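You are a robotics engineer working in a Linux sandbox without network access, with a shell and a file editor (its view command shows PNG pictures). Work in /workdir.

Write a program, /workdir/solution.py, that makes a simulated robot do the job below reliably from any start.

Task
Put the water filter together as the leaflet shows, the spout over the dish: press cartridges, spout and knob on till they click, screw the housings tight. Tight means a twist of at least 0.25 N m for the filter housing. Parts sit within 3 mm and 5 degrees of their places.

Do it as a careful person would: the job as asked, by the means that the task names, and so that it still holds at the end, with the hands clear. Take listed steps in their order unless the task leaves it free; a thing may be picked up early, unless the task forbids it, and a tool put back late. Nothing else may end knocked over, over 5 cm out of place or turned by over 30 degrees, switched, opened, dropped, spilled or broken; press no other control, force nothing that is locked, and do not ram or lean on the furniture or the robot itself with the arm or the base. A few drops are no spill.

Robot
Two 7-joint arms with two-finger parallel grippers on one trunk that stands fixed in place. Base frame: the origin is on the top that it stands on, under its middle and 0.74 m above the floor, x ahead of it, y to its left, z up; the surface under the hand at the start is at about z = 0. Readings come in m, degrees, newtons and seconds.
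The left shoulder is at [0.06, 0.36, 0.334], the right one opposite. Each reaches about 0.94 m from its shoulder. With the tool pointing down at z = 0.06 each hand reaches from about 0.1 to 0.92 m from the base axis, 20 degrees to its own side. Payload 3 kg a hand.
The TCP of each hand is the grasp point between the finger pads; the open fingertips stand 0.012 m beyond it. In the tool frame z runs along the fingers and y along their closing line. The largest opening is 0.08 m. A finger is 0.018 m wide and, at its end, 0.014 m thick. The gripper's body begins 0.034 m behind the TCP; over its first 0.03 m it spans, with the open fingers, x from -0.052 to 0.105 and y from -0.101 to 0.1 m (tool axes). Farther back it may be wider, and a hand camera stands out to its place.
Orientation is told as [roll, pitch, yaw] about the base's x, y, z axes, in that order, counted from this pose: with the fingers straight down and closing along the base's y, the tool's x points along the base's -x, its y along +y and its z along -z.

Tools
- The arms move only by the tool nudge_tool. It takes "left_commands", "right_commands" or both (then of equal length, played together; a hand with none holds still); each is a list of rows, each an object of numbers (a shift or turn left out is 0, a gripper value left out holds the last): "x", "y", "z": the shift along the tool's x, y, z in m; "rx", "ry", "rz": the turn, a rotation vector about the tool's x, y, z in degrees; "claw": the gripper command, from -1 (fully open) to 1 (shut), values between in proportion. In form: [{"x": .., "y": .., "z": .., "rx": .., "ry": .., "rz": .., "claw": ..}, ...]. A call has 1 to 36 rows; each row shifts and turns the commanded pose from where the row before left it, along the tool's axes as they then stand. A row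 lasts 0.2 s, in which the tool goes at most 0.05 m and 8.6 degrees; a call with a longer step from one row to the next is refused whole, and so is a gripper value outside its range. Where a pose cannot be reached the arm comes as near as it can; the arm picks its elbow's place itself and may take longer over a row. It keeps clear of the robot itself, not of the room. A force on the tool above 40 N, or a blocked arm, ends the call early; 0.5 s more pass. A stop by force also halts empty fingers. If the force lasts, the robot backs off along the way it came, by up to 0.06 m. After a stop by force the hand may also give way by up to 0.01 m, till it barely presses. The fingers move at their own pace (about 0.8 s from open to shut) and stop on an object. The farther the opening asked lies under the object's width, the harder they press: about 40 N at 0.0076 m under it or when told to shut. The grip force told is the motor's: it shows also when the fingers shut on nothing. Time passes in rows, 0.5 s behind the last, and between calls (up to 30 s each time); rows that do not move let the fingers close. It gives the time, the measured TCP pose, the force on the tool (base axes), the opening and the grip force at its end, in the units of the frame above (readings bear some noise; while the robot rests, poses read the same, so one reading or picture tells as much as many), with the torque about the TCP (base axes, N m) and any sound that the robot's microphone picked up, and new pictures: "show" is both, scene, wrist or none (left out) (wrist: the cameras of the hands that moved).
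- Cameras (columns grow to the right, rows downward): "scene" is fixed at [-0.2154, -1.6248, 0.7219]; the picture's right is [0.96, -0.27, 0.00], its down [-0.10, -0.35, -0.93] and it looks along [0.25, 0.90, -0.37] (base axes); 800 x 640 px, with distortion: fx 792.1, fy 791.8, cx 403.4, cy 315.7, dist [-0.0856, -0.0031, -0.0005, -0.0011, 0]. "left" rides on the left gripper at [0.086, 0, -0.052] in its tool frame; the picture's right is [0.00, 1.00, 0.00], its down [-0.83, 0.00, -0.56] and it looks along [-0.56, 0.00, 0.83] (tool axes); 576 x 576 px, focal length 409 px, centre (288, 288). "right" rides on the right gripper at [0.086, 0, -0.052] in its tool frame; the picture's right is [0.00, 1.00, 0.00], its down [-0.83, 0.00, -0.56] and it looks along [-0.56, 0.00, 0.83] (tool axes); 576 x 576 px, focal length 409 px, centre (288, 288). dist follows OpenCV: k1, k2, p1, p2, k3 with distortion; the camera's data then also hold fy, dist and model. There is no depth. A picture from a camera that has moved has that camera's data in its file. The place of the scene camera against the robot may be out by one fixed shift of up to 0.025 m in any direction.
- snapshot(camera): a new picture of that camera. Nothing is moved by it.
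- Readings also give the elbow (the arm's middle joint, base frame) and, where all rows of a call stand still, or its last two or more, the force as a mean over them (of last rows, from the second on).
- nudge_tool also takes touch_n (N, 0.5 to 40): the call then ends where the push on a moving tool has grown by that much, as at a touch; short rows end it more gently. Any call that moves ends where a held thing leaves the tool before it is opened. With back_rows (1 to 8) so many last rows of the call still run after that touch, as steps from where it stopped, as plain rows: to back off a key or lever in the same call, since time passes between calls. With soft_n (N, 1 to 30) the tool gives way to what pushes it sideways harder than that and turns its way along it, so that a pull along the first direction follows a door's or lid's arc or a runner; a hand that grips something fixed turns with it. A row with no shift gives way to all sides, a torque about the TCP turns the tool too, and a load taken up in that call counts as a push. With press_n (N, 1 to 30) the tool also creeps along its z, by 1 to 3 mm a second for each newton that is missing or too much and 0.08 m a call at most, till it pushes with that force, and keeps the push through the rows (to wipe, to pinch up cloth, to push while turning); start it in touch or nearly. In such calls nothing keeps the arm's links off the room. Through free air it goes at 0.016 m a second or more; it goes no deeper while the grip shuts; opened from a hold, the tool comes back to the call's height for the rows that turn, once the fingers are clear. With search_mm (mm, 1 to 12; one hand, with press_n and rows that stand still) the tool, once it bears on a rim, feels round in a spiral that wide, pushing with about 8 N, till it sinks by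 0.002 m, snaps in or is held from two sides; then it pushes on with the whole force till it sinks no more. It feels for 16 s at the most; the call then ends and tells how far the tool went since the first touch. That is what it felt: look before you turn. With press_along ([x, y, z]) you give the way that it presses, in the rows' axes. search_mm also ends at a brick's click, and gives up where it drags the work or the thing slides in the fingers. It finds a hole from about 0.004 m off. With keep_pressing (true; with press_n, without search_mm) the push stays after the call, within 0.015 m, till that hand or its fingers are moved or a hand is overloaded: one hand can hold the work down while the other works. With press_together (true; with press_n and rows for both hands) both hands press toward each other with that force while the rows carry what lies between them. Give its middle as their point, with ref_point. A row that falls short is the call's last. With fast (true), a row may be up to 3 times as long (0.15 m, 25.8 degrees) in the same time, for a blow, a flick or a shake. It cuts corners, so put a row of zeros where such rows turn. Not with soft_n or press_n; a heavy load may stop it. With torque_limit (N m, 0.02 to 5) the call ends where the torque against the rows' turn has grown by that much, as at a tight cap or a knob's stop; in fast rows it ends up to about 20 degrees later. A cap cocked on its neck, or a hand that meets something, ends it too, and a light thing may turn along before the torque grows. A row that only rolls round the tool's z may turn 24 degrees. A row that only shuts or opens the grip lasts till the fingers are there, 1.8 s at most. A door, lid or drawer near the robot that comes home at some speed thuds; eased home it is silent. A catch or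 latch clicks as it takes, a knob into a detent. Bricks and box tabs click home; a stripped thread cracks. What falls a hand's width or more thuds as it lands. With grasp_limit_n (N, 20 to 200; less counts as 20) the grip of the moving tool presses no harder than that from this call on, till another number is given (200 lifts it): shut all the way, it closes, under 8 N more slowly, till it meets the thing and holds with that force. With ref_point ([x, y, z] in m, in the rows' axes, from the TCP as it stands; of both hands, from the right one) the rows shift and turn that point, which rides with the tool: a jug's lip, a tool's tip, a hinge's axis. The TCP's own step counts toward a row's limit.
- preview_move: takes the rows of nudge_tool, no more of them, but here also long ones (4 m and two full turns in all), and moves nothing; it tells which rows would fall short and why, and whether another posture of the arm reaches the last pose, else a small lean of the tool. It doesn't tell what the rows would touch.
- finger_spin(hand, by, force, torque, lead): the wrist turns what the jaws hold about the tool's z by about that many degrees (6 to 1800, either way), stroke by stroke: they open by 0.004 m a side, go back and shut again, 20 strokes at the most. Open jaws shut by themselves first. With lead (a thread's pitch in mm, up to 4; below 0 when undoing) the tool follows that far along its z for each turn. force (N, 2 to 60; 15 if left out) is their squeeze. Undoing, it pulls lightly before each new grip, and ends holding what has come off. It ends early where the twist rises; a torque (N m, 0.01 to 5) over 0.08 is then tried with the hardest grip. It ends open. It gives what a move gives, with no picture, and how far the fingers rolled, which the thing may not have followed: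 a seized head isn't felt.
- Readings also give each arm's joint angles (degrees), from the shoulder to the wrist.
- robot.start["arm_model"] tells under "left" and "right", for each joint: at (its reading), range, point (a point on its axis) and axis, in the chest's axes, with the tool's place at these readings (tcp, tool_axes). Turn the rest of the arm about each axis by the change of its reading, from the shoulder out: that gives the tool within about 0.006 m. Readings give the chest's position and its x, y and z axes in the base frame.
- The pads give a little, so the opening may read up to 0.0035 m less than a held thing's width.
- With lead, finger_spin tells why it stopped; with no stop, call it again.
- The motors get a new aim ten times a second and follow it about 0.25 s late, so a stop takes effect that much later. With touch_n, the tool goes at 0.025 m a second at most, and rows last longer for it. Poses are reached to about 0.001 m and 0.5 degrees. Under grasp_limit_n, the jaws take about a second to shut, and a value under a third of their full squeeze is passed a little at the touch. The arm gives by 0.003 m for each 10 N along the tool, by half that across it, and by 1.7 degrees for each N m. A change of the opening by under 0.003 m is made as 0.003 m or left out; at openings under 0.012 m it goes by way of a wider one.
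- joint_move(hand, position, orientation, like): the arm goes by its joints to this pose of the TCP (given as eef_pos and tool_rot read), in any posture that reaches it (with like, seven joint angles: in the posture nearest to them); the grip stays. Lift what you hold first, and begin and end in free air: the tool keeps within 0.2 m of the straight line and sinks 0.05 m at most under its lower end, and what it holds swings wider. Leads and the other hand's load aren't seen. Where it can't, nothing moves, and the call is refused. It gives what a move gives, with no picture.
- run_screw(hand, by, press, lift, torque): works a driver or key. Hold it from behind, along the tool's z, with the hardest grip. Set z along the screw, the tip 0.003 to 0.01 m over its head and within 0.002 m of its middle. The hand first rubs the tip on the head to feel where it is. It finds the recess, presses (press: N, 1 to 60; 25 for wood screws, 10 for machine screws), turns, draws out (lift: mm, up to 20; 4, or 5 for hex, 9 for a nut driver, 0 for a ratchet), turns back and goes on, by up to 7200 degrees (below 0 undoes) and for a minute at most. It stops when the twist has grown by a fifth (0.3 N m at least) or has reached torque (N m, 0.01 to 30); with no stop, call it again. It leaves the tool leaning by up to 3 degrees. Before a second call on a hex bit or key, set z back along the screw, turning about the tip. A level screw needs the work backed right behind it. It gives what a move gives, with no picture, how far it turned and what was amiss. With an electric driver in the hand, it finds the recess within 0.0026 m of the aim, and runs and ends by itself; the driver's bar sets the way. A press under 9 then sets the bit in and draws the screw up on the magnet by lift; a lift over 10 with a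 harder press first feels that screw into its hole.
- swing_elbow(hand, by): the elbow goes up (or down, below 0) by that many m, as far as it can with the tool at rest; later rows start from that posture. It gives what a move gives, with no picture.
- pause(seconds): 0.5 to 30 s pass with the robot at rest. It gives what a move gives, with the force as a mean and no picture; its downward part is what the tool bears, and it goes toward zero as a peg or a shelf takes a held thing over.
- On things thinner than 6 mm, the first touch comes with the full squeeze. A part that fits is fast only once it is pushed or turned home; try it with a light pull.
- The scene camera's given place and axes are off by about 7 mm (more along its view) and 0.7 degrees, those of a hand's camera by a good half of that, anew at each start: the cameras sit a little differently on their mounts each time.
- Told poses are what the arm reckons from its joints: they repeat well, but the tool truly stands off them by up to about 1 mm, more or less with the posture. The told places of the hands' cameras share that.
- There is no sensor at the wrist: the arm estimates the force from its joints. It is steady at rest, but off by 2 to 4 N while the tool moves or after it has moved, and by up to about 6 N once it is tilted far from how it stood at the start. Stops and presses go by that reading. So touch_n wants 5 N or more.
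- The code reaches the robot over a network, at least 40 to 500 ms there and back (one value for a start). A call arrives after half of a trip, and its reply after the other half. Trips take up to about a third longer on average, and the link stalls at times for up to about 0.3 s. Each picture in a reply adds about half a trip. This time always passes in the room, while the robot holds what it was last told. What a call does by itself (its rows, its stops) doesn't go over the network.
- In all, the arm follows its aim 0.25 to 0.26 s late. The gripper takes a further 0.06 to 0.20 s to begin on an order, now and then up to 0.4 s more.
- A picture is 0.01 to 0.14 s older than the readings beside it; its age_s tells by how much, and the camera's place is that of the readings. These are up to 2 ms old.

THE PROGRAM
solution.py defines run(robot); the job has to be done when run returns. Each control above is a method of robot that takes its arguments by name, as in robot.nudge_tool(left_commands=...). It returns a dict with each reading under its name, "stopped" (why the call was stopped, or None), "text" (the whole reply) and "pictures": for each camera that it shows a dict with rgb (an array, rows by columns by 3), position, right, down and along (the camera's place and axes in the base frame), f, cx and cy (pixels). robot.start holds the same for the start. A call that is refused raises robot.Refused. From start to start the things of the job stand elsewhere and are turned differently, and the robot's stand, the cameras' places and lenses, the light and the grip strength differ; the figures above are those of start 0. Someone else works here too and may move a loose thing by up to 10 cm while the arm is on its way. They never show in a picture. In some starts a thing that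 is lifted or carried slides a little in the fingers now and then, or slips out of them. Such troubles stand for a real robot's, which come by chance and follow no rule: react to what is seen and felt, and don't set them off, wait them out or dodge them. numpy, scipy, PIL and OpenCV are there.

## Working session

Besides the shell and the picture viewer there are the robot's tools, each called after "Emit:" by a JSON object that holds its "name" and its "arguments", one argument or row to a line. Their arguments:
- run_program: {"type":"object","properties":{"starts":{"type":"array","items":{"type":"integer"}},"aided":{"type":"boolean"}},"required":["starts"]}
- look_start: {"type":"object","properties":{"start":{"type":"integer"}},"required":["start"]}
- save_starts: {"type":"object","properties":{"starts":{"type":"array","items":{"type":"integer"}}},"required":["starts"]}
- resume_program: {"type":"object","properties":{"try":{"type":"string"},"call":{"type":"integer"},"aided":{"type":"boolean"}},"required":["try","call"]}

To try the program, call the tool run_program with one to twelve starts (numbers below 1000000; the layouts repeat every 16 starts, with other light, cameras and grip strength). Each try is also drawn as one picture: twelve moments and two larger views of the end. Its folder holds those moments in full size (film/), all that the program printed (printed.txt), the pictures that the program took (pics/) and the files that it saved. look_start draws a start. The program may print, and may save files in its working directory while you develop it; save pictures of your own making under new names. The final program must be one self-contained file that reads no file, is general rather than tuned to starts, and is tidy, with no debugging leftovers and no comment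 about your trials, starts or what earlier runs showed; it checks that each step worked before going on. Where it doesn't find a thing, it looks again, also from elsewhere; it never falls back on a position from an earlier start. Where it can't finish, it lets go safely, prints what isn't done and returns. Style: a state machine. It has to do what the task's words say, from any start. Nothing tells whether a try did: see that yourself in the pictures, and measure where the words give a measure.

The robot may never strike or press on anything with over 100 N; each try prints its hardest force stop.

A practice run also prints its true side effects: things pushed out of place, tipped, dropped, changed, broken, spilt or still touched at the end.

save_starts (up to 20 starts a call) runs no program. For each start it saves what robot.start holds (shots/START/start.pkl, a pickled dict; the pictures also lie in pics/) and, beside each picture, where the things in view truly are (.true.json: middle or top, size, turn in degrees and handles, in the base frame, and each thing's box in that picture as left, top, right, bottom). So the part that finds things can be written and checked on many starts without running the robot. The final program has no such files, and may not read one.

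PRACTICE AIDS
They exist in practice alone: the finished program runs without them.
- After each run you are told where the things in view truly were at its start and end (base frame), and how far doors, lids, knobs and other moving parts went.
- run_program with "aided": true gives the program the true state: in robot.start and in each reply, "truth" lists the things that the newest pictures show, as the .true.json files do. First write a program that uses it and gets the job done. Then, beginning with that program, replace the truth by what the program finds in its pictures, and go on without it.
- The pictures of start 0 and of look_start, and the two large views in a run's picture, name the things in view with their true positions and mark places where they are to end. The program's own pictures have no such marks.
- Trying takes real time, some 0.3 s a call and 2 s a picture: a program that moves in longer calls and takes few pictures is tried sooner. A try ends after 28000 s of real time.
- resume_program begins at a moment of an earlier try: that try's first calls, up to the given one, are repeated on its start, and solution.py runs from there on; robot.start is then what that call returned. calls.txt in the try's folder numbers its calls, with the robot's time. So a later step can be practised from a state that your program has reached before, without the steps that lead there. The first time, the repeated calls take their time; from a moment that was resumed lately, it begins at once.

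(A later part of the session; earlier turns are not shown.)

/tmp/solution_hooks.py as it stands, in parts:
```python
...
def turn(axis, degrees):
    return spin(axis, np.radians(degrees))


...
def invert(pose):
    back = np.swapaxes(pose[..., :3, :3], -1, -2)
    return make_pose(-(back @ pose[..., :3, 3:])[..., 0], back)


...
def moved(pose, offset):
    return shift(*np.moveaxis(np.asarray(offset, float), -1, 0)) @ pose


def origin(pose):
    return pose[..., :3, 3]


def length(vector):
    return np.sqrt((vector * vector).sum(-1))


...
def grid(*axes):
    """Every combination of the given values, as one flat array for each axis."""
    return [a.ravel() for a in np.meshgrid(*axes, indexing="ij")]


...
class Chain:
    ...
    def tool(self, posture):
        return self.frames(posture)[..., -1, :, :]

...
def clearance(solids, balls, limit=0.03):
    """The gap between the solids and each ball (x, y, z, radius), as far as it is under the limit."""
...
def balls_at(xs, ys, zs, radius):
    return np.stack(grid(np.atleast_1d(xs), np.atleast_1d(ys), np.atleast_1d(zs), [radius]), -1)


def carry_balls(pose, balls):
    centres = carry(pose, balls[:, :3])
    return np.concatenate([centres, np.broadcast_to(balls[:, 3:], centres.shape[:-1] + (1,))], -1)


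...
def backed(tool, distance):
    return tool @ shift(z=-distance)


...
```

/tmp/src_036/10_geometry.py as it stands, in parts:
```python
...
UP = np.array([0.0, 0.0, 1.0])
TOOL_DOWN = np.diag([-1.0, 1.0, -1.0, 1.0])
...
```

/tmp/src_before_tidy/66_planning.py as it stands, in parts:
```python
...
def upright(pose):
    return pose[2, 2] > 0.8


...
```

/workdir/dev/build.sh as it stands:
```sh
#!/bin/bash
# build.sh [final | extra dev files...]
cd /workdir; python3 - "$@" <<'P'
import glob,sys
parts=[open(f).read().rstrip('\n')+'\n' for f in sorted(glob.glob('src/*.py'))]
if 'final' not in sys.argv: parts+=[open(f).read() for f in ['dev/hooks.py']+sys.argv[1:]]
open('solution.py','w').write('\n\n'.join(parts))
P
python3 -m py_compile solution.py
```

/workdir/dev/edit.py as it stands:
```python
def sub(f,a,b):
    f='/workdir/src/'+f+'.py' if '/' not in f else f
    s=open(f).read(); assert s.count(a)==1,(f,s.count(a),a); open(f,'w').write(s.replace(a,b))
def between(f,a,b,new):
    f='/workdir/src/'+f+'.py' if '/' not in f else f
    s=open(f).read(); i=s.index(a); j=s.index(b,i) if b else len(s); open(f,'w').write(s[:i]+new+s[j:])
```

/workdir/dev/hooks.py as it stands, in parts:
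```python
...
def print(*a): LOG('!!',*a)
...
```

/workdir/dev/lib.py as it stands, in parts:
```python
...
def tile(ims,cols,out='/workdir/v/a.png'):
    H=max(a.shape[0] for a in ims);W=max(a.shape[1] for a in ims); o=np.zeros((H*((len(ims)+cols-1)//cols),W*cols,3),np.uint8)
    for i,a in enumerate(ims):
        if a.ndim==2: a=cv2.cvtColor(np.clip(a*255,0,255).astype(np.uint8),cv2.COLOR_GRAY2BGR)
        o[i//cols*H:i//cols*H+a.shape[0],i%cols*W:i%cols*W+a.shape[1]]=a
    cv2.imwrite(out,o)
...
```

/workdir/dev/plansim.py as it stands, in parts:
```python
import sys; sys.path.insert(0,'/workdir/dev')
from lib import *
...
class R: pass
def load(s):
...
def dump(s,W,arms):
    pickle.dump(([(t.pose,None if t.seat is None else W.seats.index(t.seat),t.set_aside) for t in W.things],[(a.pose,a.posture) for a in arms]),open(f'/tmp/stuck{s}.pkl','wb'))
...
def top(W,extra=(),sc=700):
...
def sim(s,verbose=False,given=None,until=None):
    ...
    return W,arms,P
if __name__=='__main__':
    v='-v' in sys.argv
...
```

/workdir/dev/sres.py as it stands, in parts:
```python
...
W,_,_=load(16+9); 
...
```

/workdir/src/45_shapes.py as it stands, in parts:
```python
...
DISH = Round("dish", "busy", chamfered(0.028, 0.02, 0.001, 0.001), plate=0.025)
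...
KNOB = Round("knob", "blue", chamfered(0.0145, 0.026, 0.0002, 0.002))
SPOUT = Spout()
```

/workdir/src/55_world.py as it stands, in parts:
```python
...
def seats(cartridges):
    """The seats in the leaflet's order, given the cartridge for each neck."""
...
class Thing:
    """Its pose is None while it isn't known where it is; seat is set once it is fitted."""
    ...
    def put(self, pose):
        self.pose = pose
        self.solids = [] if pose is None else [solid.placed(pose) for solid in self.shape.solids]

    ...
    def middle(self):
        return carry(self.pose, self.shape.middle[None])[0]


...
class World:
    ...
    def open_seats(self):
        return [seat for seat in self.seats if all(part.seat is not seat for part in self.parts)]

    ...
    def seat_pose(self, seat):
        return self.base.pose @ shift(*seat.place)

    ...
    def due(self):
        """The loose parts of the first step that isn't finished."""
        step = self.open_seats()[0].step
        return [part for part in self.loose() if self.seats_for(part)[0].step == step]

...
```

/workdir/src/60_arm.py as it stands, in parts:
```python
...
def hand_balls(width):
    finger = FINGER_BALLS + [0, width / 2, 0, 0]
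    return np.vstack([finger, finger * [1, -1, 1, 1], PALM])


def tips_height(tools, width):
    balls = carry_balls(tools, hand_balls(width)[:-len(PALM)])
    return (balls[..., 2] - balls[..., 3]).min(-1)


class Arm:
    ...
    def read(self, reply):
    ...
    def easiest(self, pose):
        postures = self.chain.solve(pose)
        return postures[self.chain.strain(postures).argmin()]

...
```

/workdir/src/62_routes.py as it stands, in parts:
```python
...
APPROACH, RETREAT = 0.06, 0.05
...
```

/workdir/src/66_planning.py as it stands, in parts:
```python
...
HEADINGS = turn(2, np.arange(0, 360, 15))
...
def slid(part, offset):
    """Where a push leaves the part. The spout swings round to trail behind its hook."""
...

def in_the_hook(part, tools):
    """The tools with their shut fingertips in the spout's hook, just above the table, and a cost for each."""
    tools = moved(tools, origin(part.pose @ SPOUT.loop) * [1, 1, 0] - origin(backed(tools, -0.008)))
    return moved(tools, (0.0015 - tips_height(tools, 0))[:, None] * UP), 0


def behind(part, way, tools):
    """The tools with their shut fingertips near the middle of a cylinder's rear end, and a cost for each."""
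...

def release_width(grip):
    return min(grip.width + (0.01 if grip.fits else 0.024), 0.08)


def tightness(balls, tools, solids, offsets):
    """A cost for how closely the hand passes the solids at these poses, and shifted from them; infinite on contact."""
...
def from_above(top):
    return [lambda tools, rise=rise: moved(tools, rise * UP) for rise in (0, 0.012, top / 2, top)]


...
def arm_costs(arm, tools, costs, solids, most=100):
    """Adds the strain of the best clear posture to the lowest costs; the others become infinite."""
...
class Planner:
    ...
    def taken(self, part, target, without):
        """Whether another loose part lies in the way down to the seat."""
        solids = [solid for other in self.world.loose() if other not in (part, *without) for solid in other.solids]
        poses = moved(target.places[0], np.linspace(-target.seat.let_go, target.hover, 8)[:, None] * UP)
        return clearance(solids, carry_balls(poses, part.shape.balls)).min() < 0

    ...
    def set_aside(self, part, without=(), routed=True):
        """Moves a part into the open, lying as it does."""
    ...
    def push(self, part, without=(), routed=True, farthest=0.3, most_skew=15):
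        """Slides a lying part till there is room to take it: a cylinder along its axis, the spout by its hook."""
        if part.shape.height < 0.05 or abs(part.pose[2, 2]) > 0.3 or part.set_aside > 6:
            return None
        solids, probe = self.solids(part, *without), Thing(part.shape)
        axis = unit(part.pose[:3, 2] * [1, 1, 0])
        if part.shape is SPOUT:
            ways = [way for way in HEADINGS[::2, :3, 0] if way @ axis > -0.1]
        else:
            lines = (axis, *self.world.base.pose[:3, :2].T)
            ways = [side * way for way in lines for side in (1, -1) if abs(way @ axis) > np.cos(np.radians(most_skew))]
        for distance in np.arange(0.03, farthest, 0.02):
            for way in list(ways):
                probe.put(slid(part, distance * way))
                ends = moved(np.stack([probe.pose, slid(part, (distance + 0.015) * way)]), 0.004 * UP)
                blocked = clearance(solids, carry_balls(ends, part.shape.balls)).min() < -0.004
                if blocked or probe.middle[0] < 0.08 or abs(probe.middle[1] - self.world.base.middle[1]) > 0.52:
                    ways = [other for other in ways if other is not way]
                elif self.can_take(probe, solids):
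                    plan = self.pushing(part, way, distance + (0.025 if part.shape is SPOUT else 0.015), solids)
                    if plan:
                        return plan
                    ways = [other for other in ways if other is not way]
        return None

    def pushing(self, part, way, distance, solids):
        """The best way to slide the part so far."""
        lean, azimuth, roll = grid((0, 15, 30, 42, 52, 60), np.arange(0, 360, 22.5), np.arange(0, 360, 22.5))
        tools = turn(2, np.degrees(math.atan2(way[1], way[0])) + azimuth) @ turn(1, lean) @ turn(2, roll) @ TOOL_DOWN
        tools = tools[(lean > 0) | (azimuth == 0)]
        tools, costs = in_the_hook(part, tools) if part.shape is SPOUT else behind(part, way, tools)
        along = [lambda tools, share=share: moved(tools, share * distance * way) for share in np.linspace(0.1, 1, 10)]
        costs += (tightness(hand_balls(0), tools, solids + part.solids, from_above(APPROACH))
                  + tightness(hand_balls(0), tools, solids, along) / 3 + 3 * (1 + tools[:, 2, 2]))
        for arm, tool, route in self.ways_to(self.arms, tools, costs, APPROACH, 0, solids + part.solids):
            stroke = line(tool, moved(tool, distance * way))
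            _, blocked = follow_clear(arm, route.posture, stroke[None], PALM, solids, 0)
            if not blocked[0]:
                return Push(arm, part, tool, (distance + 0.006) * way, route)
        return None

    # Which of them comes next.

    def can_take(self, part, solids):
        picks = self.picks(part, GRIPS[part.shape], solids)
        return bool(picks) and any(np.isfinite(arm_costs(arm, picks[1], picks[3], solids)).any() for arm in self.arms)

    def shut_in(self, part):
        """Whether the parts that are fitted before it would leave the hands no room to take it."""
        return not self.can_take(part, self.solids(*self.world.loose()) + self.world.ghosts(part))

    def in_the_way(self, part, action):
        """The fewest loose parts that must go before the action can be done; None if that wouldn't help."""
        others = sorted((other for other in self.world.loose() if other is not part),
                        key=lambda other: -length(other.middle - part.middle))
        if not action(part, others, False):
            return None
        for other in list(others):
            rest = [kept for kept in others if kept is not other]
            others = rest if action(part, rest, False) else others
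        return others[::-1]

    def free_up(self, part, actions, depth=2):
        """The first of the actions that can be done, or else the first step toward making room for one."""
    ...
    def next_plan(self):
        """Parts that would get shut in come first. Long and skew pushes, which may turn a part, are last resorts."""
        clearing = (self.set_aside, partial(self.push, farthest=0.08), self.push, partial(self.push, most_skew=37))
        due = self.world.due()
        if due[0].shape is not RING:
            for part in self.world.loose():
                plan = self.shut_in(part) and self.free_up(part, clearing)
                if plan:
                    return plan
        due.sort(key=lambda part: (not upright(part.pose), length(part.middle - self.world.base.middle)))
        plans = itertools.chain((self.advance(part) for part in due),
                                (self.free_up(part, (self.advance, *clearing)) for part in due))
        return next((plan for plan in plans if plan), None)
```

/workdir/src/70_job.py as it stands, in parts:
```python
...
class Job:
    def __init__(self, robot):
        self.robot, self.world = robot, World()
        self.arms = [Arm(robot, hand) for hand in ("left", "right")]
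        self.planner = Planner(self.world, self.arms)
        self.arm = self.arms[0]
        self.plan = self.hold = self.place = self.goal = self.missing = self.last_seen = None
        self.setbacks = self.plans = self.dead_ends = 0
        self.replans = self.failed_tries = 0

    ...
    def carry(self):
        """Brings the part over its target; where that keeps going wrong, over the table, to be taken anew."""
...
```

View /workdir/v/a.png

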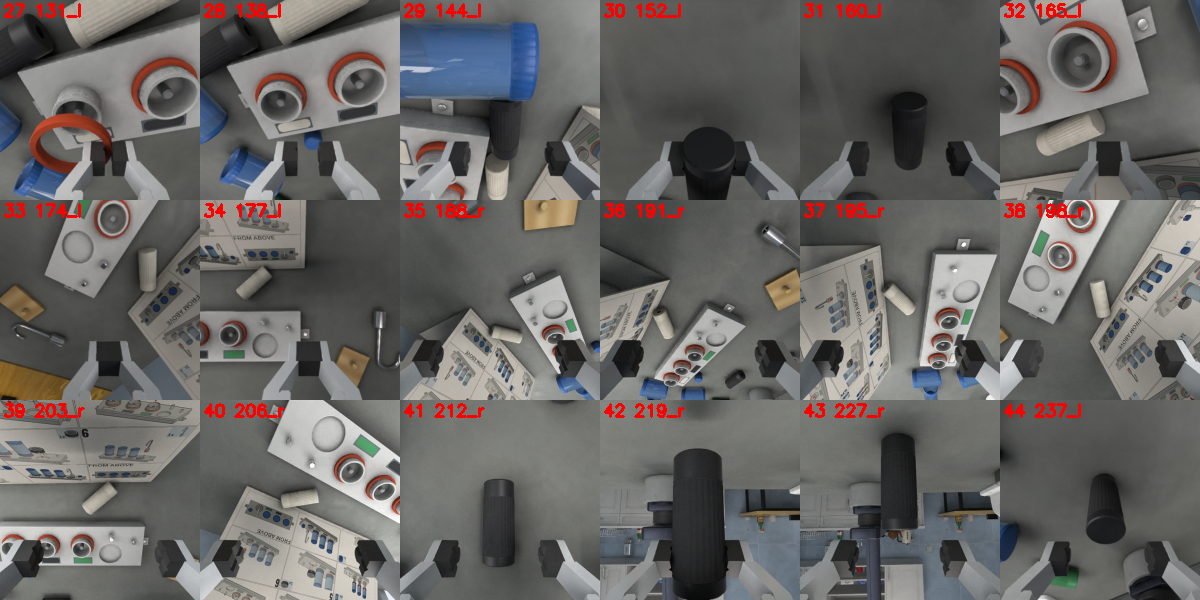

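```bash
cd /workdir && cat dev/edit.py dev/sres.py && python3 - <<'E'
import sys; sys.path.insert(0,'dev')
p='src/66_planning.py'; s=open(p).read()
s=s.replace('''def release_width(grip):''','''def beside(part, way, tools):
    """The tools with their shut fingertips just short of the part, in line with its middle, and a cost for each."""
    tools = moved(tools, part.middle - origin(backed(tools, -0.008)))
    tools = moved(tools, (max(part.middle[2] - 0.004, 0.0015) - tips_height(tools, 0))[:, None] * UP)
    backs = np.full(len(tools), 0.1)
    for back in np.arange(0.1, 0, -0.002):
        live = np.flatnonzero(backs < back + 0.003)
        gaps = clearance(part.solids, carry_balls(moved(tools[live], -back * way), hand_balls(0)), 0.005)
        backs[live[gaps.min(-1, initial=1) > 0.004]] = back
    return moved(tools, -backs[:, None] * way), 50 * (backs - backs.min())


def release_width(grip):''')
s=s.replace('''                probe.put(slid(part, distance * way))
                ends = moved(np.stack([probe.pose, slid(part, (distance + 0.015) * way)]), 0.004 * UP)
                blocked = clearance(solids, carry_balls(ends, part.shape.balls)).min() < -0.004
                if blocked or probe.middle[0] < 0.08 or abs(probe.middle[1] - self.world.base.middle[1]) > 0.52:
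                    ways = [other for other in ways if other is not way]
                elif self.can_take(probe, solids):
                    plan = self.pushing(part, way, distance + (0.025 if part.shape is SPOUT else 0.015), solids)
                    if plan:
                        return plan
                    ways = [other for other in ways if other is not way]
        return None

    def pushing(self, part, way, distance, solids):
        """The best way to slide the part so far."""
''','''                probe.put(slid(part, distance * way))
                if not self.slides_to(probe, way, 0.015, solids):
                    ways = [other for other in ways if other is not way]
                elif self.can_take(probe, solids):
                    aim, more = (in_the_hook, 0.025) if part.shape is SPOUT else (behind, 0.015)
                    plan = self.pushing(part, aim, way, distance + more, solids)
                    if plan:
                        return plan
                    ways = [other for other in ways if other is not way]
        return None

    def shove(self, part, without=(), routed=True):
        """Slides or rolls any part by its side: to where it can be taken, else part of that way, else into more room."""
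        if part.set_aside > 8:
            return None
        solids, probe, strokes = self.solids(part, *without), Thing(part.shape), []
        tall = [solid for solid in solids if solid.high[2] > 0.06]
        for way in HEADINGS[:, :3, 0]:
            for distance in np.arange(0.015, 0.3, 0.015):
                probe.put(moved(part.pose, distance * way))
                if not self.slides_to(probe, way, 0, solids):
                    break
                if self.can_take(probe, solids):
                    strokes += [(distance, way, distance + 0.01), (distance + 0.3, way, min(distance, 0.04))]
                    break
                room = [clearance(tall, balls_at(*thing.middle[:2], 0.08, 0), 0.3)[0] for thing in (part, probe)]
                if distance < 0.07 and room[1] > room[0] + 0.005:
                    strokes.append((1 + room[0] - room[1], way, distance))
        strokes.sort(key=lambda stroke: stroke[0])
        plans = (self.pushing(part, beside, way, distance, solids) for _, way, distance in strokes)
        return next((plan for plan in plans if plan), None)

    def slides_to(self, probe, way, more, solids):
        """Whether a pushed part has room where the probe is, and so much farther."""
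        ends = moved(np.stack([probe.pose, slid(probe, more * way) if more else probe.pose]), 0.004 * UP)
        return (clearance(solids, carry_balls(ends, probe.shape.balls)).min() > -0.004
                and probe.middle[0] > 0.08 and abs(probe.middle[1] - self.world.base.middle[1]) < 0.52)

    def pushing(self, part, aim, way, distance, solids):
        """The best way to slide the part so far, with the fingers set where aim puts them."""
''')
s=s.replace("tools, costs = in_the_hook(part, tools) if part.shape is SPOUT else behind(part, way, tools)","tools, costs = aim(part, way, tools)")
s=s.replace("def in_the_hook(part, tools):","def in_the_hook(part, way, tools):")
open(p,'w').write(s)
E
cat > dev/rebuilt.py <<'E'
import sys; sys.path.insert(0,'/workdir/dev')
from plansim import *
def rebuilt(n,first=False):
    r=R(); r.start=pickle.load(open(f'/workdir/shots/{n}/start.pkl','rb')); arms=[Arm(r,h) for h in('left','right')]
    for a in arms: a.pose=a.park; a.posture=a.easiest(a.park)
    f,poses,ks,_=pickle.load(open(f'/workdir/dev/w{n}.pkl','rb')); W=World()
    for t,p,k in zip(W.things,f if first else poses,ks): t.put(p); t.seat=None if k is None or first else W.seats[k]
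    return W,arms,Planner(W,arms)
E
cat > /tmp/t.py <<'E'
import sys; sys.path.insert(0,'/workdir/dev')
from rebuilt import *
import plansim
n=int(sys.argv[1]); W,arms,P=rebuilt(n); part=W.due()[0]
f=Planner.pushing
def g(s,part,aim,way,d,sol):
    t=time.time(); r=f(s,part,aim,way,d,sol); print(' try',way.round(2),round(d,3),bool(r),'%.1fs'%(time.time()-t)); return r
Planner.pushing=g
t=time.time(); plan=P.shove(part); print(n,time.time()-t,plan and (plan.arm.hand,plan.offset.round(3),plan.tool.round(2)))
cv2.imwrite(f'/workdir/v/t{n}.png',top(W,[carry_balls(plan.tool,hand_balls(0))] if plan else []))
E
OMP_NUM_THREADS=1 python3 /tmp/t.py 296 > /tmp/o1 2>&1 & OMP_NUM_THREADS=1 python3 /tmp/t.py 298 >/tmp/o2 2>&1; wait; cat /tmp/o1 /tmp/o2
```

```text
def sub(f,a,b):
    f='/workdir/src/'+f+'.py' if '/' not in f else f
    s=open(f).read(); assert s.count(a)==1,(f,s.count(a),a); open(f,'w').write(s.replace(a,b))
def between(f,a,b,new):
    f='/workdir/src/'+f+'.py' if '/' not in f else f
    s=open(f).read(); i=s.index(a); j=s.index(b,i) if b else len(s); open(f,'w').write(s[:i]+new+s[j:])
import sys; sys.path.insert(0,'/workdir/dev')
from stress import *
import collections
R=sorted((pickle.load(open(f,'rb')) for f in glob.glob('/tmp/stress/*.pkl')),key=lambda r:r[0]); n=collections.Counter(); bad=collections.Counter()
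W,_,_=load(16+9); 
for p in W.parts: p.put(None)
im=top(W); sc=700
for seed,s,name,pose,log,ok,t in R:
    n[name[-9:]]+=1; bad[name[-9:]]+=not ok
    if not ok:
        _,W2,_,_,part=case(seed); off=(W.base.middle-W2.base.middle)*(part.middle[0]>0.3)
        for so in part.solids:
            Q=so.corners+off; cv2.polylines(im,[cv2.convexHull(np.round(np.stack([(0.65-Q[:,1])*sc,(0.8-Q[:,0])*sc],-1)).astype(np.int32))],True,(0,0,255),1,cv2.LINE_AA)
        q=part.middle+off; cv2.putText(im,str(seed),(int((0.65-q[1])*sc),int((0.8-q[0])*sc)),0,0.45,(255,0,0),1)
print({k:f'{bad[k]}/{n[k]}' for k in n},'slowest %.0f'%max(r[-1] for r in R)); print([r[0] for r in R if not r[5]]); tile([im],1)
 try [-0.97  0.26  0.  ] 0.025 False 0.2s
 try [-1.  0.  0.] 0.025 False 0.2s
 try [-0.97 -0.26  0.  ] 0.025 True 0.3s
296 9.70543384552002 ('right', array([-0.03 , -0.008,  0.   ]), array([[ 0.84,  0.21,  0.5 ,  0.57],
       [ 0.27, -0.96, -0.07, -0.18],
       [ 0.46,  0.19, -0.87,  0.03],
       [ 0.  ,  0.  ,  0.  ,  1.  ]]))
 try [0.97 0.26 0.  ] 0.025 False 0.2s
 try [-0.97 -0.26  0.  ] 0.025 False 0.2s
 try [-0. -1.  0.] 0.025 True 0.2s
298 8.789168119430542 ('left', array([-0.   , -0.031,  0.   ]), array([[-0.9 ,  0.39, -0.18,  0.54],
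       [ 0.36,  0.91,  0.18,  0.1 ],
       [ 0.24,  0.1 , -0.97,  0.03],
       [ 0.  ,  0.  ,  0.  ,  1.  ]]))
```

```bash
cd /workdir && python3 - <<'E'
import sys; sys.path.insert(0,'dev')
from edit import *
sub('66_planning','''    tools = moved(tools, (max(part.middle[2] - 0.004, 0.0015) - tips_height(tools, 0))[:, None] * UP)
''','''    bottom = max(min(solid.low[2] for solid in part.solids), 0)
    height = bottom + np.clip(part.middle[2] - bottom - 0.004, 0.0015, 0.012)
    tools = moved(tools, (height - tips_height(tools, 0))[:, None] * UP)
''')
between('66_planning','    def shove(','    def slides_to(','''    def shove(self, part, without=(), routed=True):
        """Slides or rolls a part by its side: till it can be taken, else part of that way, else into more room."""
        if part.set_aside > 8:
            return None
        solids, probe, strokes = self.solids(part, *without), Thing(part.shape), []
        tall = [solid for solid in solids if solid.high[2] > 0.06]
        for way in HEADINGS[:, :3, 0]:
            for distance in np.arange(0.015, 0.3, 0.015):
                probe.put(moved(part.pose, distance * way))
                if not self.slides_to(probe, way, 0, solids):
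                    break
                before, after = (clearance(tall, balls_at(*thing.middle[:2], 0.08, 0), 0.3)[0] for thing in (part, probe))
                if self.can_take(probe, solids):
                    cost = distance + (before - after) / 2
                    strokes += [(cost, way, distance + 0.01), (cost + 0.3, way, min(distance, 0.04))]
                    break
                if distance < 0.07 and after > before + 0.005:
                    strokes.append((1 + before - after, way, distance))
        strokes.sort(key=lambda stroke: stroke[0])
        plans = (self.pushing(part, beside, way, distance, solids) for _, way, distance in strokes)
        return next((plan for plan in plans if plan), None)

''')
sub('66_planning','''                plan = self.shut_in(part) and self.free_up(part, clearing)
''','''                plan = self.shut_in(part) and (self.free_up(part, clearing) or self.shove(part))
''')
sub('66_planning','''                                (self.free_up(part, (self.advance, *clearing)) for part in due))
''','''                                (self.free_up(part, (self.advance, *clearing)) for part in due),
                                (self.free_up(part, (self.shove,), 1) for part in due))
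''')
sub('66_planning','Long and skew pushes, which may turn a part, are last resorts.','Pushes that may turn or roll a part are last resorts.')
E
cat > dev/lane.py <<'E'
# lane.py seeds : one loose part at a random hard place (lane, by the trunk and feet, at the back); is there a plan without / with the shove
import sys,os; sys.path.insert(0,'/workdir/dev')
from plansim import *
os.makedirs('/tmp/lane',exist_ok=True)
def case(seed):
    rng=np.random.default_rng(seed); s=16+rng.integers(16); W,arms,P=load(s)
    k=[11,3,9,5,7,10,11,4][seed%8]; seat=W.seats[k]; zone=['lane','lane','near','back'][seed//8%4]
    for p in W.parts: p.put(None)
    for st in W.seats[:k]:
        p=[p for p in W.parts if p.shape is st.shape and p.seat is None][0]; p.seat=st; p.put(W.seat_pose(st))
    part=[p for p in W.parts if p.shape is seat.shape and p.seat is None][0]; sh=part.shape; bx,by,_=W.base.middle
    for _ in range(20000):
        lies=[l for l,_ in sh.lies]; u=rng.random()
        if sh is SPOUT: lie=lies[0] if u<0.5 else lies[1]
        elif sh in(DISH,KNOB): lie=lies[0] if u<0.35 else sh.flipped if u<0.55 else lies[1] if sh is KNOB else lies[0]
        else: lie=lies[1]
        pose=turn(2,rng.uniform(0,360))@lie
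        xy={'lane':(rng.uniform(bx+0.06,bx+0.18),by+rng.uniform(-0.25,0.25)),'near':(rng.uniform(0.0,0.17),rng.uniform(-0.5,0.5)),'back':(rng.uniform(bx+0.17,bx+0.34),by+rng.uniform(-0.45,0.45))}[zone]
        pose=moved(pose,(np.array([*xy,0])-carry(pose,sh.middle[None])[0])*[1,1,0])
        if clearance(W.solids(part),carry_balls(pose,sh.balls)).min()>0.001: break
    part.put(pose); return s,W,arms,P,part,zone
if __name__=='__main__':
    sv=Planner.shove; used=[]
    def shove(s,part,*a):
        r=sv(s,part,*a); used.append(bool(r)); return r
    Planner.shove=shove
    for seed in eval(sys.argv[1]):
        s,W,arms,P,part,zone=case(seed); pose=part.pose; t=time.time(); used.clear(); log=sim(s,given=(W,arms,P),until=part)
        pickle.dump((seed,zone,part.shape.name,pose,log,part.seat is not None,list(used),time.time()-t),open(f'/tmp/lane/{seed}.pkl','wb'))
E
cat > dev/lres.py <<'E'
import pickle,glob,collections
R=sorted((pickle.load(open(f,'rb')) for f in glob.glob('/tmp/lane/*.pkl')),key=lambda r:r[0]); C=collections.defaultdict(lambda:[0,0,0])
for seed,zone,name,pose,log,ok,used,t in R: C[zone,name[-9:]][2 if not ok else 1 if any(used) else 0]+=1
for k in sorted(C): print(k,'plain/shoved/stuck',C[k])
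print('stuck',[r[0] for r in R if not r[5]],'slowest %.0f'%max(r[-1] for r in R))
E
rm -rf /tmp/lane; (OMP_NUM_THREADS=1 timeout 560 python3 dev/lane.py "range(0,128,2)" & OMP_NUM_THREADS=1 timeout 560 python3 dev/lane.py "range(1,128,2)"; wait); python3 dev/lres.py
```

```text
('back', 'cartridge') plain/shoved/stuck [11, 1, 0]
('back', 'dish') plain/shoved/stuck [4, 0, 0]
('back', 'housing') plain/shoved/stuck [4, 0, 0]
('back', 'knob') plain/shoved/stuck [5, 2, 1]
('back', 'spout') plain/shoved/stuck [3, 0, 1]
('lane', 'cartridge') plain/shoved/stuck [22, 2, 0]
('lane', 'dish') plain/shoved/stuck [7, 1, 0]
('lane', 'housing') plain/shoved/stuck [8, 0, 0]
('lane', 'knob') plain/shoved/stuck [9, 1, 6]
('lane', 'spout') plain/shoved/stuck [5, 2, 1]
('near', 'cartridge') plain/shoved/stuck [9, 0, 3]
('near', 'dish') plain/shoved/stuck [4, 0, 0]
('near', 'housing') plain/shoved/stuck [4, 0, 0]
('near', 'knob') plain/shoved/stuck [3, 1, 4]
('near', 'spout') plain/shoved/stuck [3, 1, 0]
stuck [14, 16, 37, 40, 49, 72, 78, 83, 86, 87, 93, 94, 96, 104, 112, 118] slowest 95
```

```bash
cd /workdir && cat > dev/lshow.py <<'E'
import sys; sys.path.insert(0,'/workdir/dev')
from lane import *
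R=sorted((pickle.load(open(f,'rb')) for f in glob.glob('/tmp/lane/*.pkl')),key=lambda r:r[0])
W0,_,_=load(16+9)
for p in W0.parts: p.put(None)
sc=900; im=top(W0,sc=sc)
for seed,zone,name,pose,log,ok,used,t in R:
    if ok: continue
    s,W,arms,P,part,_=case(seed); off=(W0.base.middle-W.base.middle)*(part.middle[0]>0.3)
    print(seed,zone,name[-9:],(part.middle-W.base.middle*(part.middle[0]>0.3)).round(3),part.pose[:3,2].round(1),'leaflet',(origin(W.leaflet.pose)-W.base.middle)[:2].round(2),' '.join(log)[:70],used[:4])
    for so in part.solids:
        Q=so.corners+off; cv2.polylines(im,[cv2.convexHull(np.round(np.stack([(0.65-Q[:,1])*sc,(0.8-Q[:,0])*sc],-1)).astype(np.int32))],True,(0,0,255),1,cv2.LINE_AA)
    q=part.middle+off; cv2.putText(im,str(seed),(int((0.65-q[1])*sc),int((0.8-q[0])*sc)),0,0.45,(255,0,0),1)
tile([im],1)
E
python3 dev/lshow.py
```

```text
14 lane knob [ 0.096 -0.019 -0.012] [ 1.  -0.2  0. ] leaflet [0.15 0.01] STUCK knob [False, False, False]
16 near knob [0.118 0.459 0.014] [0.4 0.9 0. ] leaflet [0.16 0.02] STUCK knob [False, False, False]
37 lane spout [ 0.1    0.033 -0.018] [-0.1  1.  -0.1] leaflet [0.15 0.01] STUCK spout [False, False, False]
40 lane knob [ 0.073  0.069 -0.012] [0.8 0.6 0. ] leaflet [0.16 0.02] STUCK knob [False, False, False]
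49 near cartridge [0.122 0.433 0.017] [ 0.8 -0.6  0. ] leaflet [0.16 0.01] STUCK white cartridge [False, False, False]
72 lane knob [ 0.074  0.108 -0.013] [0. 0. 1.] leaflet [0.15 0.04] STUCK knob [False, False, False]
78 lane knob [ 0.09   0.107 -0.012] [ 0.6 -0.8  0. ] leaflet [ 0.16 -0.04] Lkn>push21 HOME STUCK knob [True, False, False, False]
83 near cartridge [ 0.027 -0.072  0.017] [-1.  -0.3  0. ] leaflet [ 0.16 -0.04] STUCK green cartridge [False, False, False]
86 near knob [0.135 0.459 0.013] [0. 0. 1.] leaflet [0.15 0.04] STUCK knob [False, False]
87 near cartridge [0.034 0.232 0.017] [1.  0.3 0. ] leaflet [0.16 0.01] STUCK black cartridge [False, False, False]
93 back spout [ 0.329 -0.237 -0.018] [ 1.  -0.1 -0.1] leaflet [0.15 0.04] STUCK spout [False, False, False]
94 back knob [ 0.308  0.277 -0.013] [-0.  0. -1.] leaflet [0.16 0.01] STUCK knob [False, False, False]
96 lane knob [ 0.119  0.016 -0.012] [-1.  -0.3  0. ] leaflet [0.16 0.01] Lkn>push46 Lkn>push46 Rkn>push31 Rkn>push31 Rkn>push31 Rkn>push31 Rkn> [True, True, True, True]
104 lane knob [ 0.075 -0.062 -0.012] [0.2 1.  0. ] leaflet [ 0.16 -0.04] STUCK knob [False, False, False]
112 near knob [0.135 0.484 0.014] [1.  0.3 0. ] leaflet [ 0.17 -0.01] STUCK knob [False, False, False]
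118 near knob [0.006 0.173 0.014] [-0.2  1.   0. ] leaflet [0.16 0.01] STUCK knob [False, False, False]
```

View /workdir/v/a.png

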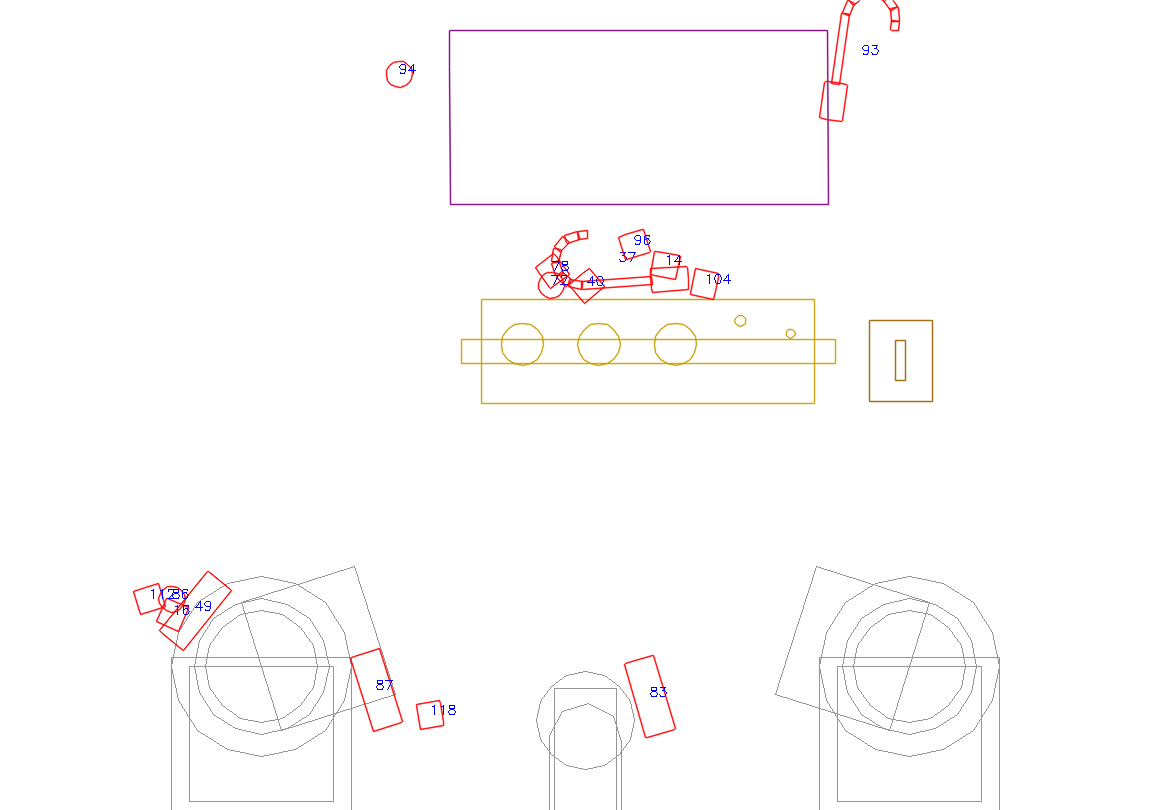

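```bash
cd /workdir && python3 - <<'E'
import sys; sys.path.insert(0,'dev')
from edit import *
between('66_planning','    def slides_to(','    def pushing(','''    def slides_to(self, probe, way, more, solids):
        """Whether a pushed part has room where the probe is and so much farther, and isn't going out of reach."""
        ends = moved(np.stack([probe.pose, slid(probe, more * way) if more else probe.pose]), 0.004 * UP)
        aside = probe.middle[1] - self.world.base.middle[1]
        return (clearance(solids, carry_balls(ends, probe.shape.balls)).min() > -0.004
                and (probe.middle[0] > 0.08 or way[0] > 0) and (abs(aside) < 0.52 or aside * way[1] < 0))

''')
sub('66_planning','''    def in_the_way(self, part, action):''','''    def in_the_lane(self, part):
        """Whether it lies behind the base. If it slipped there among tall parts, it might be out of reach."""
        x, y, _ = carry(invert(self.world.base.pose), part.middle[None])[0]
        return 0.058 < x < 0.2 and abs(y) < 0.185

    def in_the_way(self, part, action):''')
between('66_planning','''                plan = self.shut_in(part) and''','''        plans = itertools.chain(''','''                plan = self.shut_in(part) and (self.free_up(part, clearing) or self.shove(part))
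                if not plan and part not in due and self.in_the_lane(part):
                    plan = self.set_aside(part)
                if plan:
                    return plan
        due.sort(key=lambda part: (not self.in_the_lane(part), not upright(part.pose),
                                   length(part.middle - self.world.base.middle)))
''')
E
sed -n '/def next_plan/,$p' src/66_planning.py
cat > /tmp/t.py <<'E'
import sys; sys.path.insert(0,'/workdir/dev')
from lane import *
rng=np.random.default_rng(0)
for seed in eval(sys.argv[1]):
    s,W,arms,P,part,_=case(seed); sol=P.solids(part); out=[]
    lean,az,roll=grid((0,15,30,42,52,60),np.arange(0,360,22.5),np.arange(0,360,22.5)); coarse=turn(2,az)@turn(1,lean)@turn(2,roll)@TOOL_DOWN
    n=12000; fine=turn(2,rng.uniform(0,360,n))@turn(1,rng.uniform(0,72,n))@turn(2,rng.uniform(0,360,n))@TOOL_DOWN
    for name,T,up in (('coarse',coarse,0),('fine',fine,0),('coarse+',coarse,0.01),('fine+',fine,0.01)):
        good=[]
        for h in range(0,360,30):
            way=turn(2,h)[:3,0]; probe=Thing(part.shape); probe.put(moved(part.pose,0.03*way))
            if not P.slides_to(probe,way,0,sol): continue
            tools,c=beside(part,way,T); tools=moved(tools,up*UP)
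            c=c+tightness(hand_balls(0),tools,sol,from_above(APPROACH)+[lambda t,k=k: moved(t,k*0.01*way) for k in (1,2,3)])
            k=np.isfinite(c).sum()
            if k: k=sum(np.isfinite(arm_costs(a,tools,c,sol)).sum() for a in arms)
            if k: good.append((h,int(k)))
        out.append(f'{name} {good}')
    print(seed,*out,sep='\n   ',flush=True)
E
(OMP_NUM_THREADS=1 timeout 560 python3 /tmp/t.py "[14,40,72,16,49,118]" >/tmp/o1 & OMP_NUM_THREADS=1 timeout 560 python3 /tmp/t.py "[104,37,112,83,87,94]" > /tmp/o2; wait); cat /tmp/o1 /tmp/o2
```

```text
    def next_plan(self):
        """Parts that would get shut in come first. Pushes that may turn or roll a part are last resorts."""
        clearing = (self.set_aside, partial(self.push, farthest=0.08), self.push, partial(self.push, most_skew=37))
        due = self.world.due()
        if due[0].shape is not RING:
            for part in self.world.loose():
                plan = self.shut_in(part) and (self.free_up(part, clearing) or self.shove(part))
                if not plan and part not in due and self.in_the_lane(part):
                    plan = self.set_aside(part)
                if plan:
                    return plan
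        due.sort(key=lambda part: (not self.in_the_lane(part), not upright(part.pose),
                                   length(part.middle - self.world.base.middle)))
        plans = itertools.chain((self.advance(part) for part in due),
                                (self.free_up(part, (self.advance, *clearing)) for part in due),
                                (self.free_up(part, (self.shove,), 1) for part in due))
        return next((plan for plan in plans if plan), None)
14
   coarse []
   fine []
   coarse+ [(270, 4)]
   fine+ [(90, 4), (120, 2), (270, 3)]
40
   coarse []
   fine []
   coarse+ []
   fine+ []
72
   coarse []
   fine []
   coarse+ []
   fine+ []
16
   coarse []
   fine []
   coarse+ []
   fine+ []
49
   coarse []
   fine []
   coarse+ []
   fine+ []
118
   coarse [(0, 62), (30, 63), (60, 61), (90, 72), (300, 21), (330, 69)]
   fine [(0, 164), (30, 163), (60, 87), (90, 92), (300, 96), (330, 117)]
   coarse+ [(0, 85), (30, 81), (60, 83), (90, 94), (300, 29), (330, 83)]
   fine+ [(0, 176), (30, 178), (60, 117), (90, 107), (300, 119), (330, 162)]
104
   coarse [(90, 2)]
   fine [(90, 9)]
   coarse+ [(90, 2)]
   fine+ [(90, 30)]
37
   coarse [(90, 2)]
   fine [(90, 28)]
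   coarse+ [(90, 40)]
   fine+ [(90, 158)]
112
   coarse [(210, 5), (270, 1)]
   fine [(210, 35), (240, 9), (270, 9), (300, 1)]
   coarse+ [(210, 10), (240, 5)]
   fine+ [(210, 53), (240, 20), (270, 14)]
83
   coarse [(0, 12), (30, 25)]
   fine [(0, 60), (30, 86)]
   coarse+ [(0, 15), (30, 21)]
   fine+ [(0, 101), (30, 105)]
87
   coarse [(0, 9)]
   fine [(0, 68), (330, 1)]
   coarse+ [(0, 15)]
   fine+ [(0, 93), (330, 2)]
94
   coarse [(0, 5), (270, 2), (330, 1)]
   fine [(0, 34), (30, 2), (270, 13), (300, 10), (330, 9)]
   coarse+ [(0, 11), (240, 3), (270, 6), (300, 4), (330, 5)]
   fine+ [(0, 84), (30, 16), (240, 8), (270, 46), (300, 45), (330, 49)]
```

```bash
cd /workdir && python3 - <<'E'
import sys; sys.path.insert(0,'dev')
from edit import *
between('66_planning','def beside(','def release_width(','''def beside(part, way, tools):
    """The tools with their shut fingertips just short of the part's side, low or high, and a cost for each."""
    def gaps(tools, backs):
        balls = carry_balls(moved(tools, -backs[:, None] * way), hand_balls(0))
        return clearance(part.solids, balls, 0.005).min(-1, initial=1)

    heights = np.concatenate([solid.corners[:, 2] for solid in part.solids])
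    rises = np.repeat(np.minimum(np.ptp(heights) * np.array([0.2, 0.7]), [0.012, 0.022]), len(tools))
    tools = np.tile(moved(tools, part.middle - origin(backed(tools, -0.008))), (2, 1, 1))
    tools = moved(tools, (max(heights.min(), 0) + rises - tips_height(tools, 0))[:, None] * UP)
    backs = np.full(len(tools), 0.1)
    for _ in range(50):
        backs -= 0.002 * (gaps(tools, backs - 0.002) > 0.004)
    costs = np.where(gaps(tools, backs - 0.014) < -0.002, 50 * backs + 150 * rises, np.inf)
    return moved(tools, -backs[:, None] * way), costs


''')
E
rm -rf /tmp/lane; (OMP_NUM_THREADS=1 timeout 570 python3 dev/lane.py "[14,37,78,83,87,93,94,96]" & OMP_NUM_THREADS=1 timeout 570 python3 dev/lane.py "[104,112,118,40,72,16]"; wait); python3 dev/lres.py; python3 dev/lshow.py
```

```text
('back', 'spout') plain/shoved/stuck [0, 0, 1]
('lane', 'knob') plain/shoved/stuck [0, 0, 5]
('lane', 'spout') plain/shoved/stuck [0, 0, 1]
('near', 'cartridge') plain/shoved/stuck [1, 1, 0]
('near', 'knob') plain/shoved/stuck [0, 1, 2]
stuck [14, 16, 37, 40, 72, 78, 93, 104, 112] slowest 237
14 lane knob [ 0.096 -0.019 -0.012] [ 1.  -0.2  0. ] leaflet [0.15 0.01] STUCK knob [False, False, False]
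16 near knob [0.118 0.459 0.014] [0.4 0.9 0. ] leaflet [0.16 0.02] STUCK knob [False, False, False]
37 lane spout [ 0.1    0.033 -0.018] [-0.1  1.  -0.1] leaflet [0.15 0.01] Rsp>push46 Rsp>push21 Rsp>push21 HOME STUCK spout [True, True, True, False]
40 lane knob [ 0.073  0.069 -0.012] [0.8 0.6 0. ] leaflet [0.16 0.02] STUCK knob [False, False, False]
72 lane knob [ 0.074  0.108 -0.013] [0. 0. 1.] leaflet [0.15 0.04] STUCK knob [False, False, False]
78 lane knob [ 0.09   0.107 -0.012] [ 0.6 -0.8  0. ] leaflet [ 0.16 -0.04] Lkn>push21 Lkn>push46 Lkn>push51 Lkn>push46 Lkn>push46 Lkn>push46 Lkn> [True, True, True, True]
93 back spout [ 0.329 -0.237 -0.018] [ 1.  -0.1 -0.1] leaflet [0.15 0.04] STUCK spout [False, False, False]
104 lane knob [ 0.075 -0.062 -0.012] [0.2 1.  0. ] leaflet [ 0.16 -0.04] STUCK knob [False, False, False]
112 near knob [0.135 0.484 0.014] [1.  0.3 0. ] leaflet [ 0.17 -0.01] STUCK knob [False, False, False]
```

```bash
cd /workdir && python3 - <<'E'
import sys; sys.path.insert(0,'dev')
from edit import *
between('66_planning','    def shove(','    def slides_to(','''    def shove(self, part, without=(), routed=True):
        """Slides or rolls a part by its side, as the fingers can reach it."""
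        if part.set_aside > 8:
            return None
        solids = self.solids(part, *without)
        strokes = [stroke for way in HEADINGS[:, :3, 0] for stroke in self.strokes(part, way, solids)]
        strokes.sort(key=lambda stroke: stroke[0])
        plans = (self.pushing(part, beside, way, distance, solids) for _, way, distance in strokes)
        return next((plan for plan in plans if plan), None)

    def strokes(self, part, way, solids):
        """Yields the cost, way and length of useful shoves.

        The best ends well inside of where the part can be taken. Worse are: just
        at such a place, part of the way there, and merely farther from what is tall.
        """
        tall = [solid for solid in solids if solid.high[2] > 0.06]
        probe, was_free = Thing(part.shape), False
        for distance in np.arange(0.015, 0.3, 0.015):
            probe.put(moved(part.pose, distance * way))
            if not self.slides_to(probe, way, 0, solids):
                return
            before, after = (clearance(tall, balls_at(*thing.middle[:2], 0.08, 0), 0.3)[0] for thing in (part, probe))
            free, cost = self.can_take(probe, solids), distance + (before - after) / 2
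            if free and was_free:
                yield from ((cost, way, distance - 0.005), (cost + 0.4, way, min(distance, 0.04)))
                return
            if free:
                yield cost + 0.3, way, distance
            elif distance < 0.07 and after > before + 0.005:
                yield 1 + before - after, way, distance
            was_free = free

''')
E
rm -rf /tmp/lane; (OMP_NUM_THREADS=1 timeout 570 python3 dev/lane.py "[78,83,87,94]" & OMP_NUM_THREADS=1 timeout 570 python3 dev/lane.py "[96,118,37,14]"; wait); python3 dev/lres.py; python3 - <<'E'
import pickle,glob
for f in sorted(glob.glob('/tmp/lane/*.pkl')):
    r=pickle.load(open(f,'rb')); print(r[0],r[2],' '.join(r[4]),round(r[-1]))
E
awk '{print $1,$2,$3,$4,$5}' runs/067_start296/calls.txt | sed -n '1,3p;160,205p' | tr '\n' ';'
```

```text
('back', 'knob') plain/shoved/stuck [0, 0, 1]
('lane', 'knob') plain/shoved/stuck [0, 1, 2]
('lane', 'spout') plain/shoved/stuck [0, 0, 1]
('near', 'cartridge') plain/shoved/stuck [1, 1, 0]
('near', 'knob') plain/shoved/stuck [0, 1, 0]
stuck [14, 37, 78, 94] slowest 234
118 knob Rkn^>push31 Rkn^>aside Rkn| Rkn^! 13
14 knob STUCK knob 84
37 spout Rsp>push51 Rsp>push21 HOME STUCK spout 234
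78 knob Lkn>push21 Lkn>push46 Lkn>push51 Lkn>push46 Lkn>push46 Lkn>push46 Lkn>push31 Lkn>push31 Lkn>push31 HOME STUCK knob 130
83 green cartridge Lgr^>push31 Lgr^>aside Lgr^~| Lgr! 27
87 black cartridge Rbl^>push151 Rbl| Rbl! 5
94 knob STUCK knob 55
96 knob Lkn>push226 Lkn>aside Lkn| Lkn! 14
1 1.8 s nudge_tool ;2 3.5 s nudge_tool ;3 3.7 s preview_move ;160 363.3 s nudge_tool ;161 363.4 s snapshot ;162 367.4 s preview_move ;163 369.9 s nudge_tool ;164 370.0 s snapshot ;165 370.4 s preview_move ;166 377.9 s nudge_tool ;167 378.1 s snapshot ;168 378.5 s preview_move ;169 386.5 s nudge_tool ;170 388.5 s nudge_tool ;171 388.7 s snapshot ;172 389.1 s preview_move ;173 396.6 s nudge_tool ;174 396.7 s snapshot ;175 404.7 s nudge_tool ;176 404.9 s preview_move ;177 409.9 s nudge_tool ;178 410.1 s preview_move ;179 410.3 s snapshot ;180 411.6 s nudge_tool ;181 414.7 s nudge_tool ;182 416.2 s nudge_tool ;183 418.3 s nudge_tool ;184 418.5 s preview_move ;185 424.8 s nudge_tool ;186 424.9 s snapshot ;187 426.3 s nudge_tool ;188 427.8 s nudge_tool ;189 431.7 s nudge_tool ;190 434.6 s nudge_tool ;191 435.9 s nudge_tool ;192 437.7 s nudge_tool ;193 437.9 s snapshot ;194 441.0 s preview_move ;195 448.9 s nudge_tool ;196 451.0 s nudge_tool ;197 453.4 s nudge_tool ;198 453.6 s preview_move ;199 461.4 s nudge_tool ;200 464.3 s nudge_tool ;201 464.5 s preview_move ;202 464.6 s snapshot ;203 466.0 s nudge_tool ;204 469.1 s nudge_tool ;205 470.6 s nudge_tool ;
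```

```bash
cd /workdir && cat > dev/mkres.sh <<'E'
#!/bin/bash
# mkres.sh start "fitted seats" : resume harness from dev/w<start>.pkl
cat > /workdir/dev/x_resume.py <<P
def run(robot):
    st=pickle.load(open('/workdir/shots/$1/start.pkl','rb'))
    class R:
        def __getattr__(s,k): return getattr(robot,k)
    r=R(); r.start={**st,**robot.nudge_tool(left_commands=[{}])}
    _J['job']=job=Job(r); W=job.world; pickle.dump({k:v for k,v in r.start.items() if k!='pictures'},open('start.pkl','wb'))
    _,poses,ks,errs=pickle.load(open('/workdir/dev/w$1.pkl','rb'))
    for t,p,k in zip(W.things,poses,ks):
        t.put(p if k is None or k in $2 else None); t.seat=W.seats[k] if k in $2 else None
    for a in job.arms: a.camera.error=errs[a.hand]; a.camera.calibrated=True
    job.run(); builtins.print('setbacks',job.setbacks,'open',len(W.open_seats()))
P
bash /workdir/dev/build.sh dev/x_resume.py
E
bash dev/mkres.sh 298 "range(11)"; tail -2 runs/067_start298/calls.txt
```

```text
752 1825.3 s preview_move
753 1833.3 s nudge_tool
```

Emit:
{"name": "resume_program", "arguments": {
  "try": "067_start298",
  "call": 750,
  "aided": true
}}

```text
start 298: the program ran to its end; ended at 2261 s after 190 calls; force stops 1, the hardest at 40 N; side effects: none; picture: runs/069_start298/film.png
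truly, at the start (base frame, m): seal ring middle [0.198, 0.112, 0.004], turned -96.0 degrees; seal ring middle [0.128, -0.118, 0.004], turned -31.0 degrees; seal ring middle [0.202, 0.021, 0.004], turned 180.0 degrees; drip dish middle [0.496, -0.134, 0.01], turned 124.0 degrees; sediment cartridge middle [0.201, 0.349, 0.017], turned -107.0 degrees; filter housing middle [0.256, 0.212, 0.028], turned 7.0 degrees; carbon cartridge middle [0.337, 0.308, 0.017], turned -100.0 degrees; filter housing middle [0.517, 0.234, 0.028], turned 94.0 degrees; mineral cartridge middle [0.303, 0.064, 0.017], turned -55.0 degrees; filter housing middle [0.097, 0.181, 0.028], turned 5.0 degrees; spout middle [0.219, -0.106, 0.009], turned 49.0 degrees; tap knob middle [0.508, 0.025, 0.013], turned 164.0 degrees; leaflet middle [0.669, -0.005, 0.133], turned -91.0 degrees
truly, at the end (base frame, m): seal ring middle [0.419, 0.085, 0.034], turned -93.0 degrees; seal ring middle [0.418, 0.171, 0.034], turned -20.0 degrees; seal ring middle [0.419, 0.0, 0.034], turned 180.0 degrees; drip dish middle [0.389, -0.072, 0.032], turned 154.0 degrees; filter housing middle [0.418, 0.0, 0.087], turned 146.0 degrees; filter housing middle [0.418, 0.17, 0.087], turned -167.0 degrees; filter housing middle [0.418, 0.085, 0.087], turned -173.0 degrees; spout middle [0.421, -0.072, 0.105], turned -90.0 degrees; tap knob middle [0.43, -0.128, 0.043], turned 137.0 degrees
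setbacks 1 open 0
```

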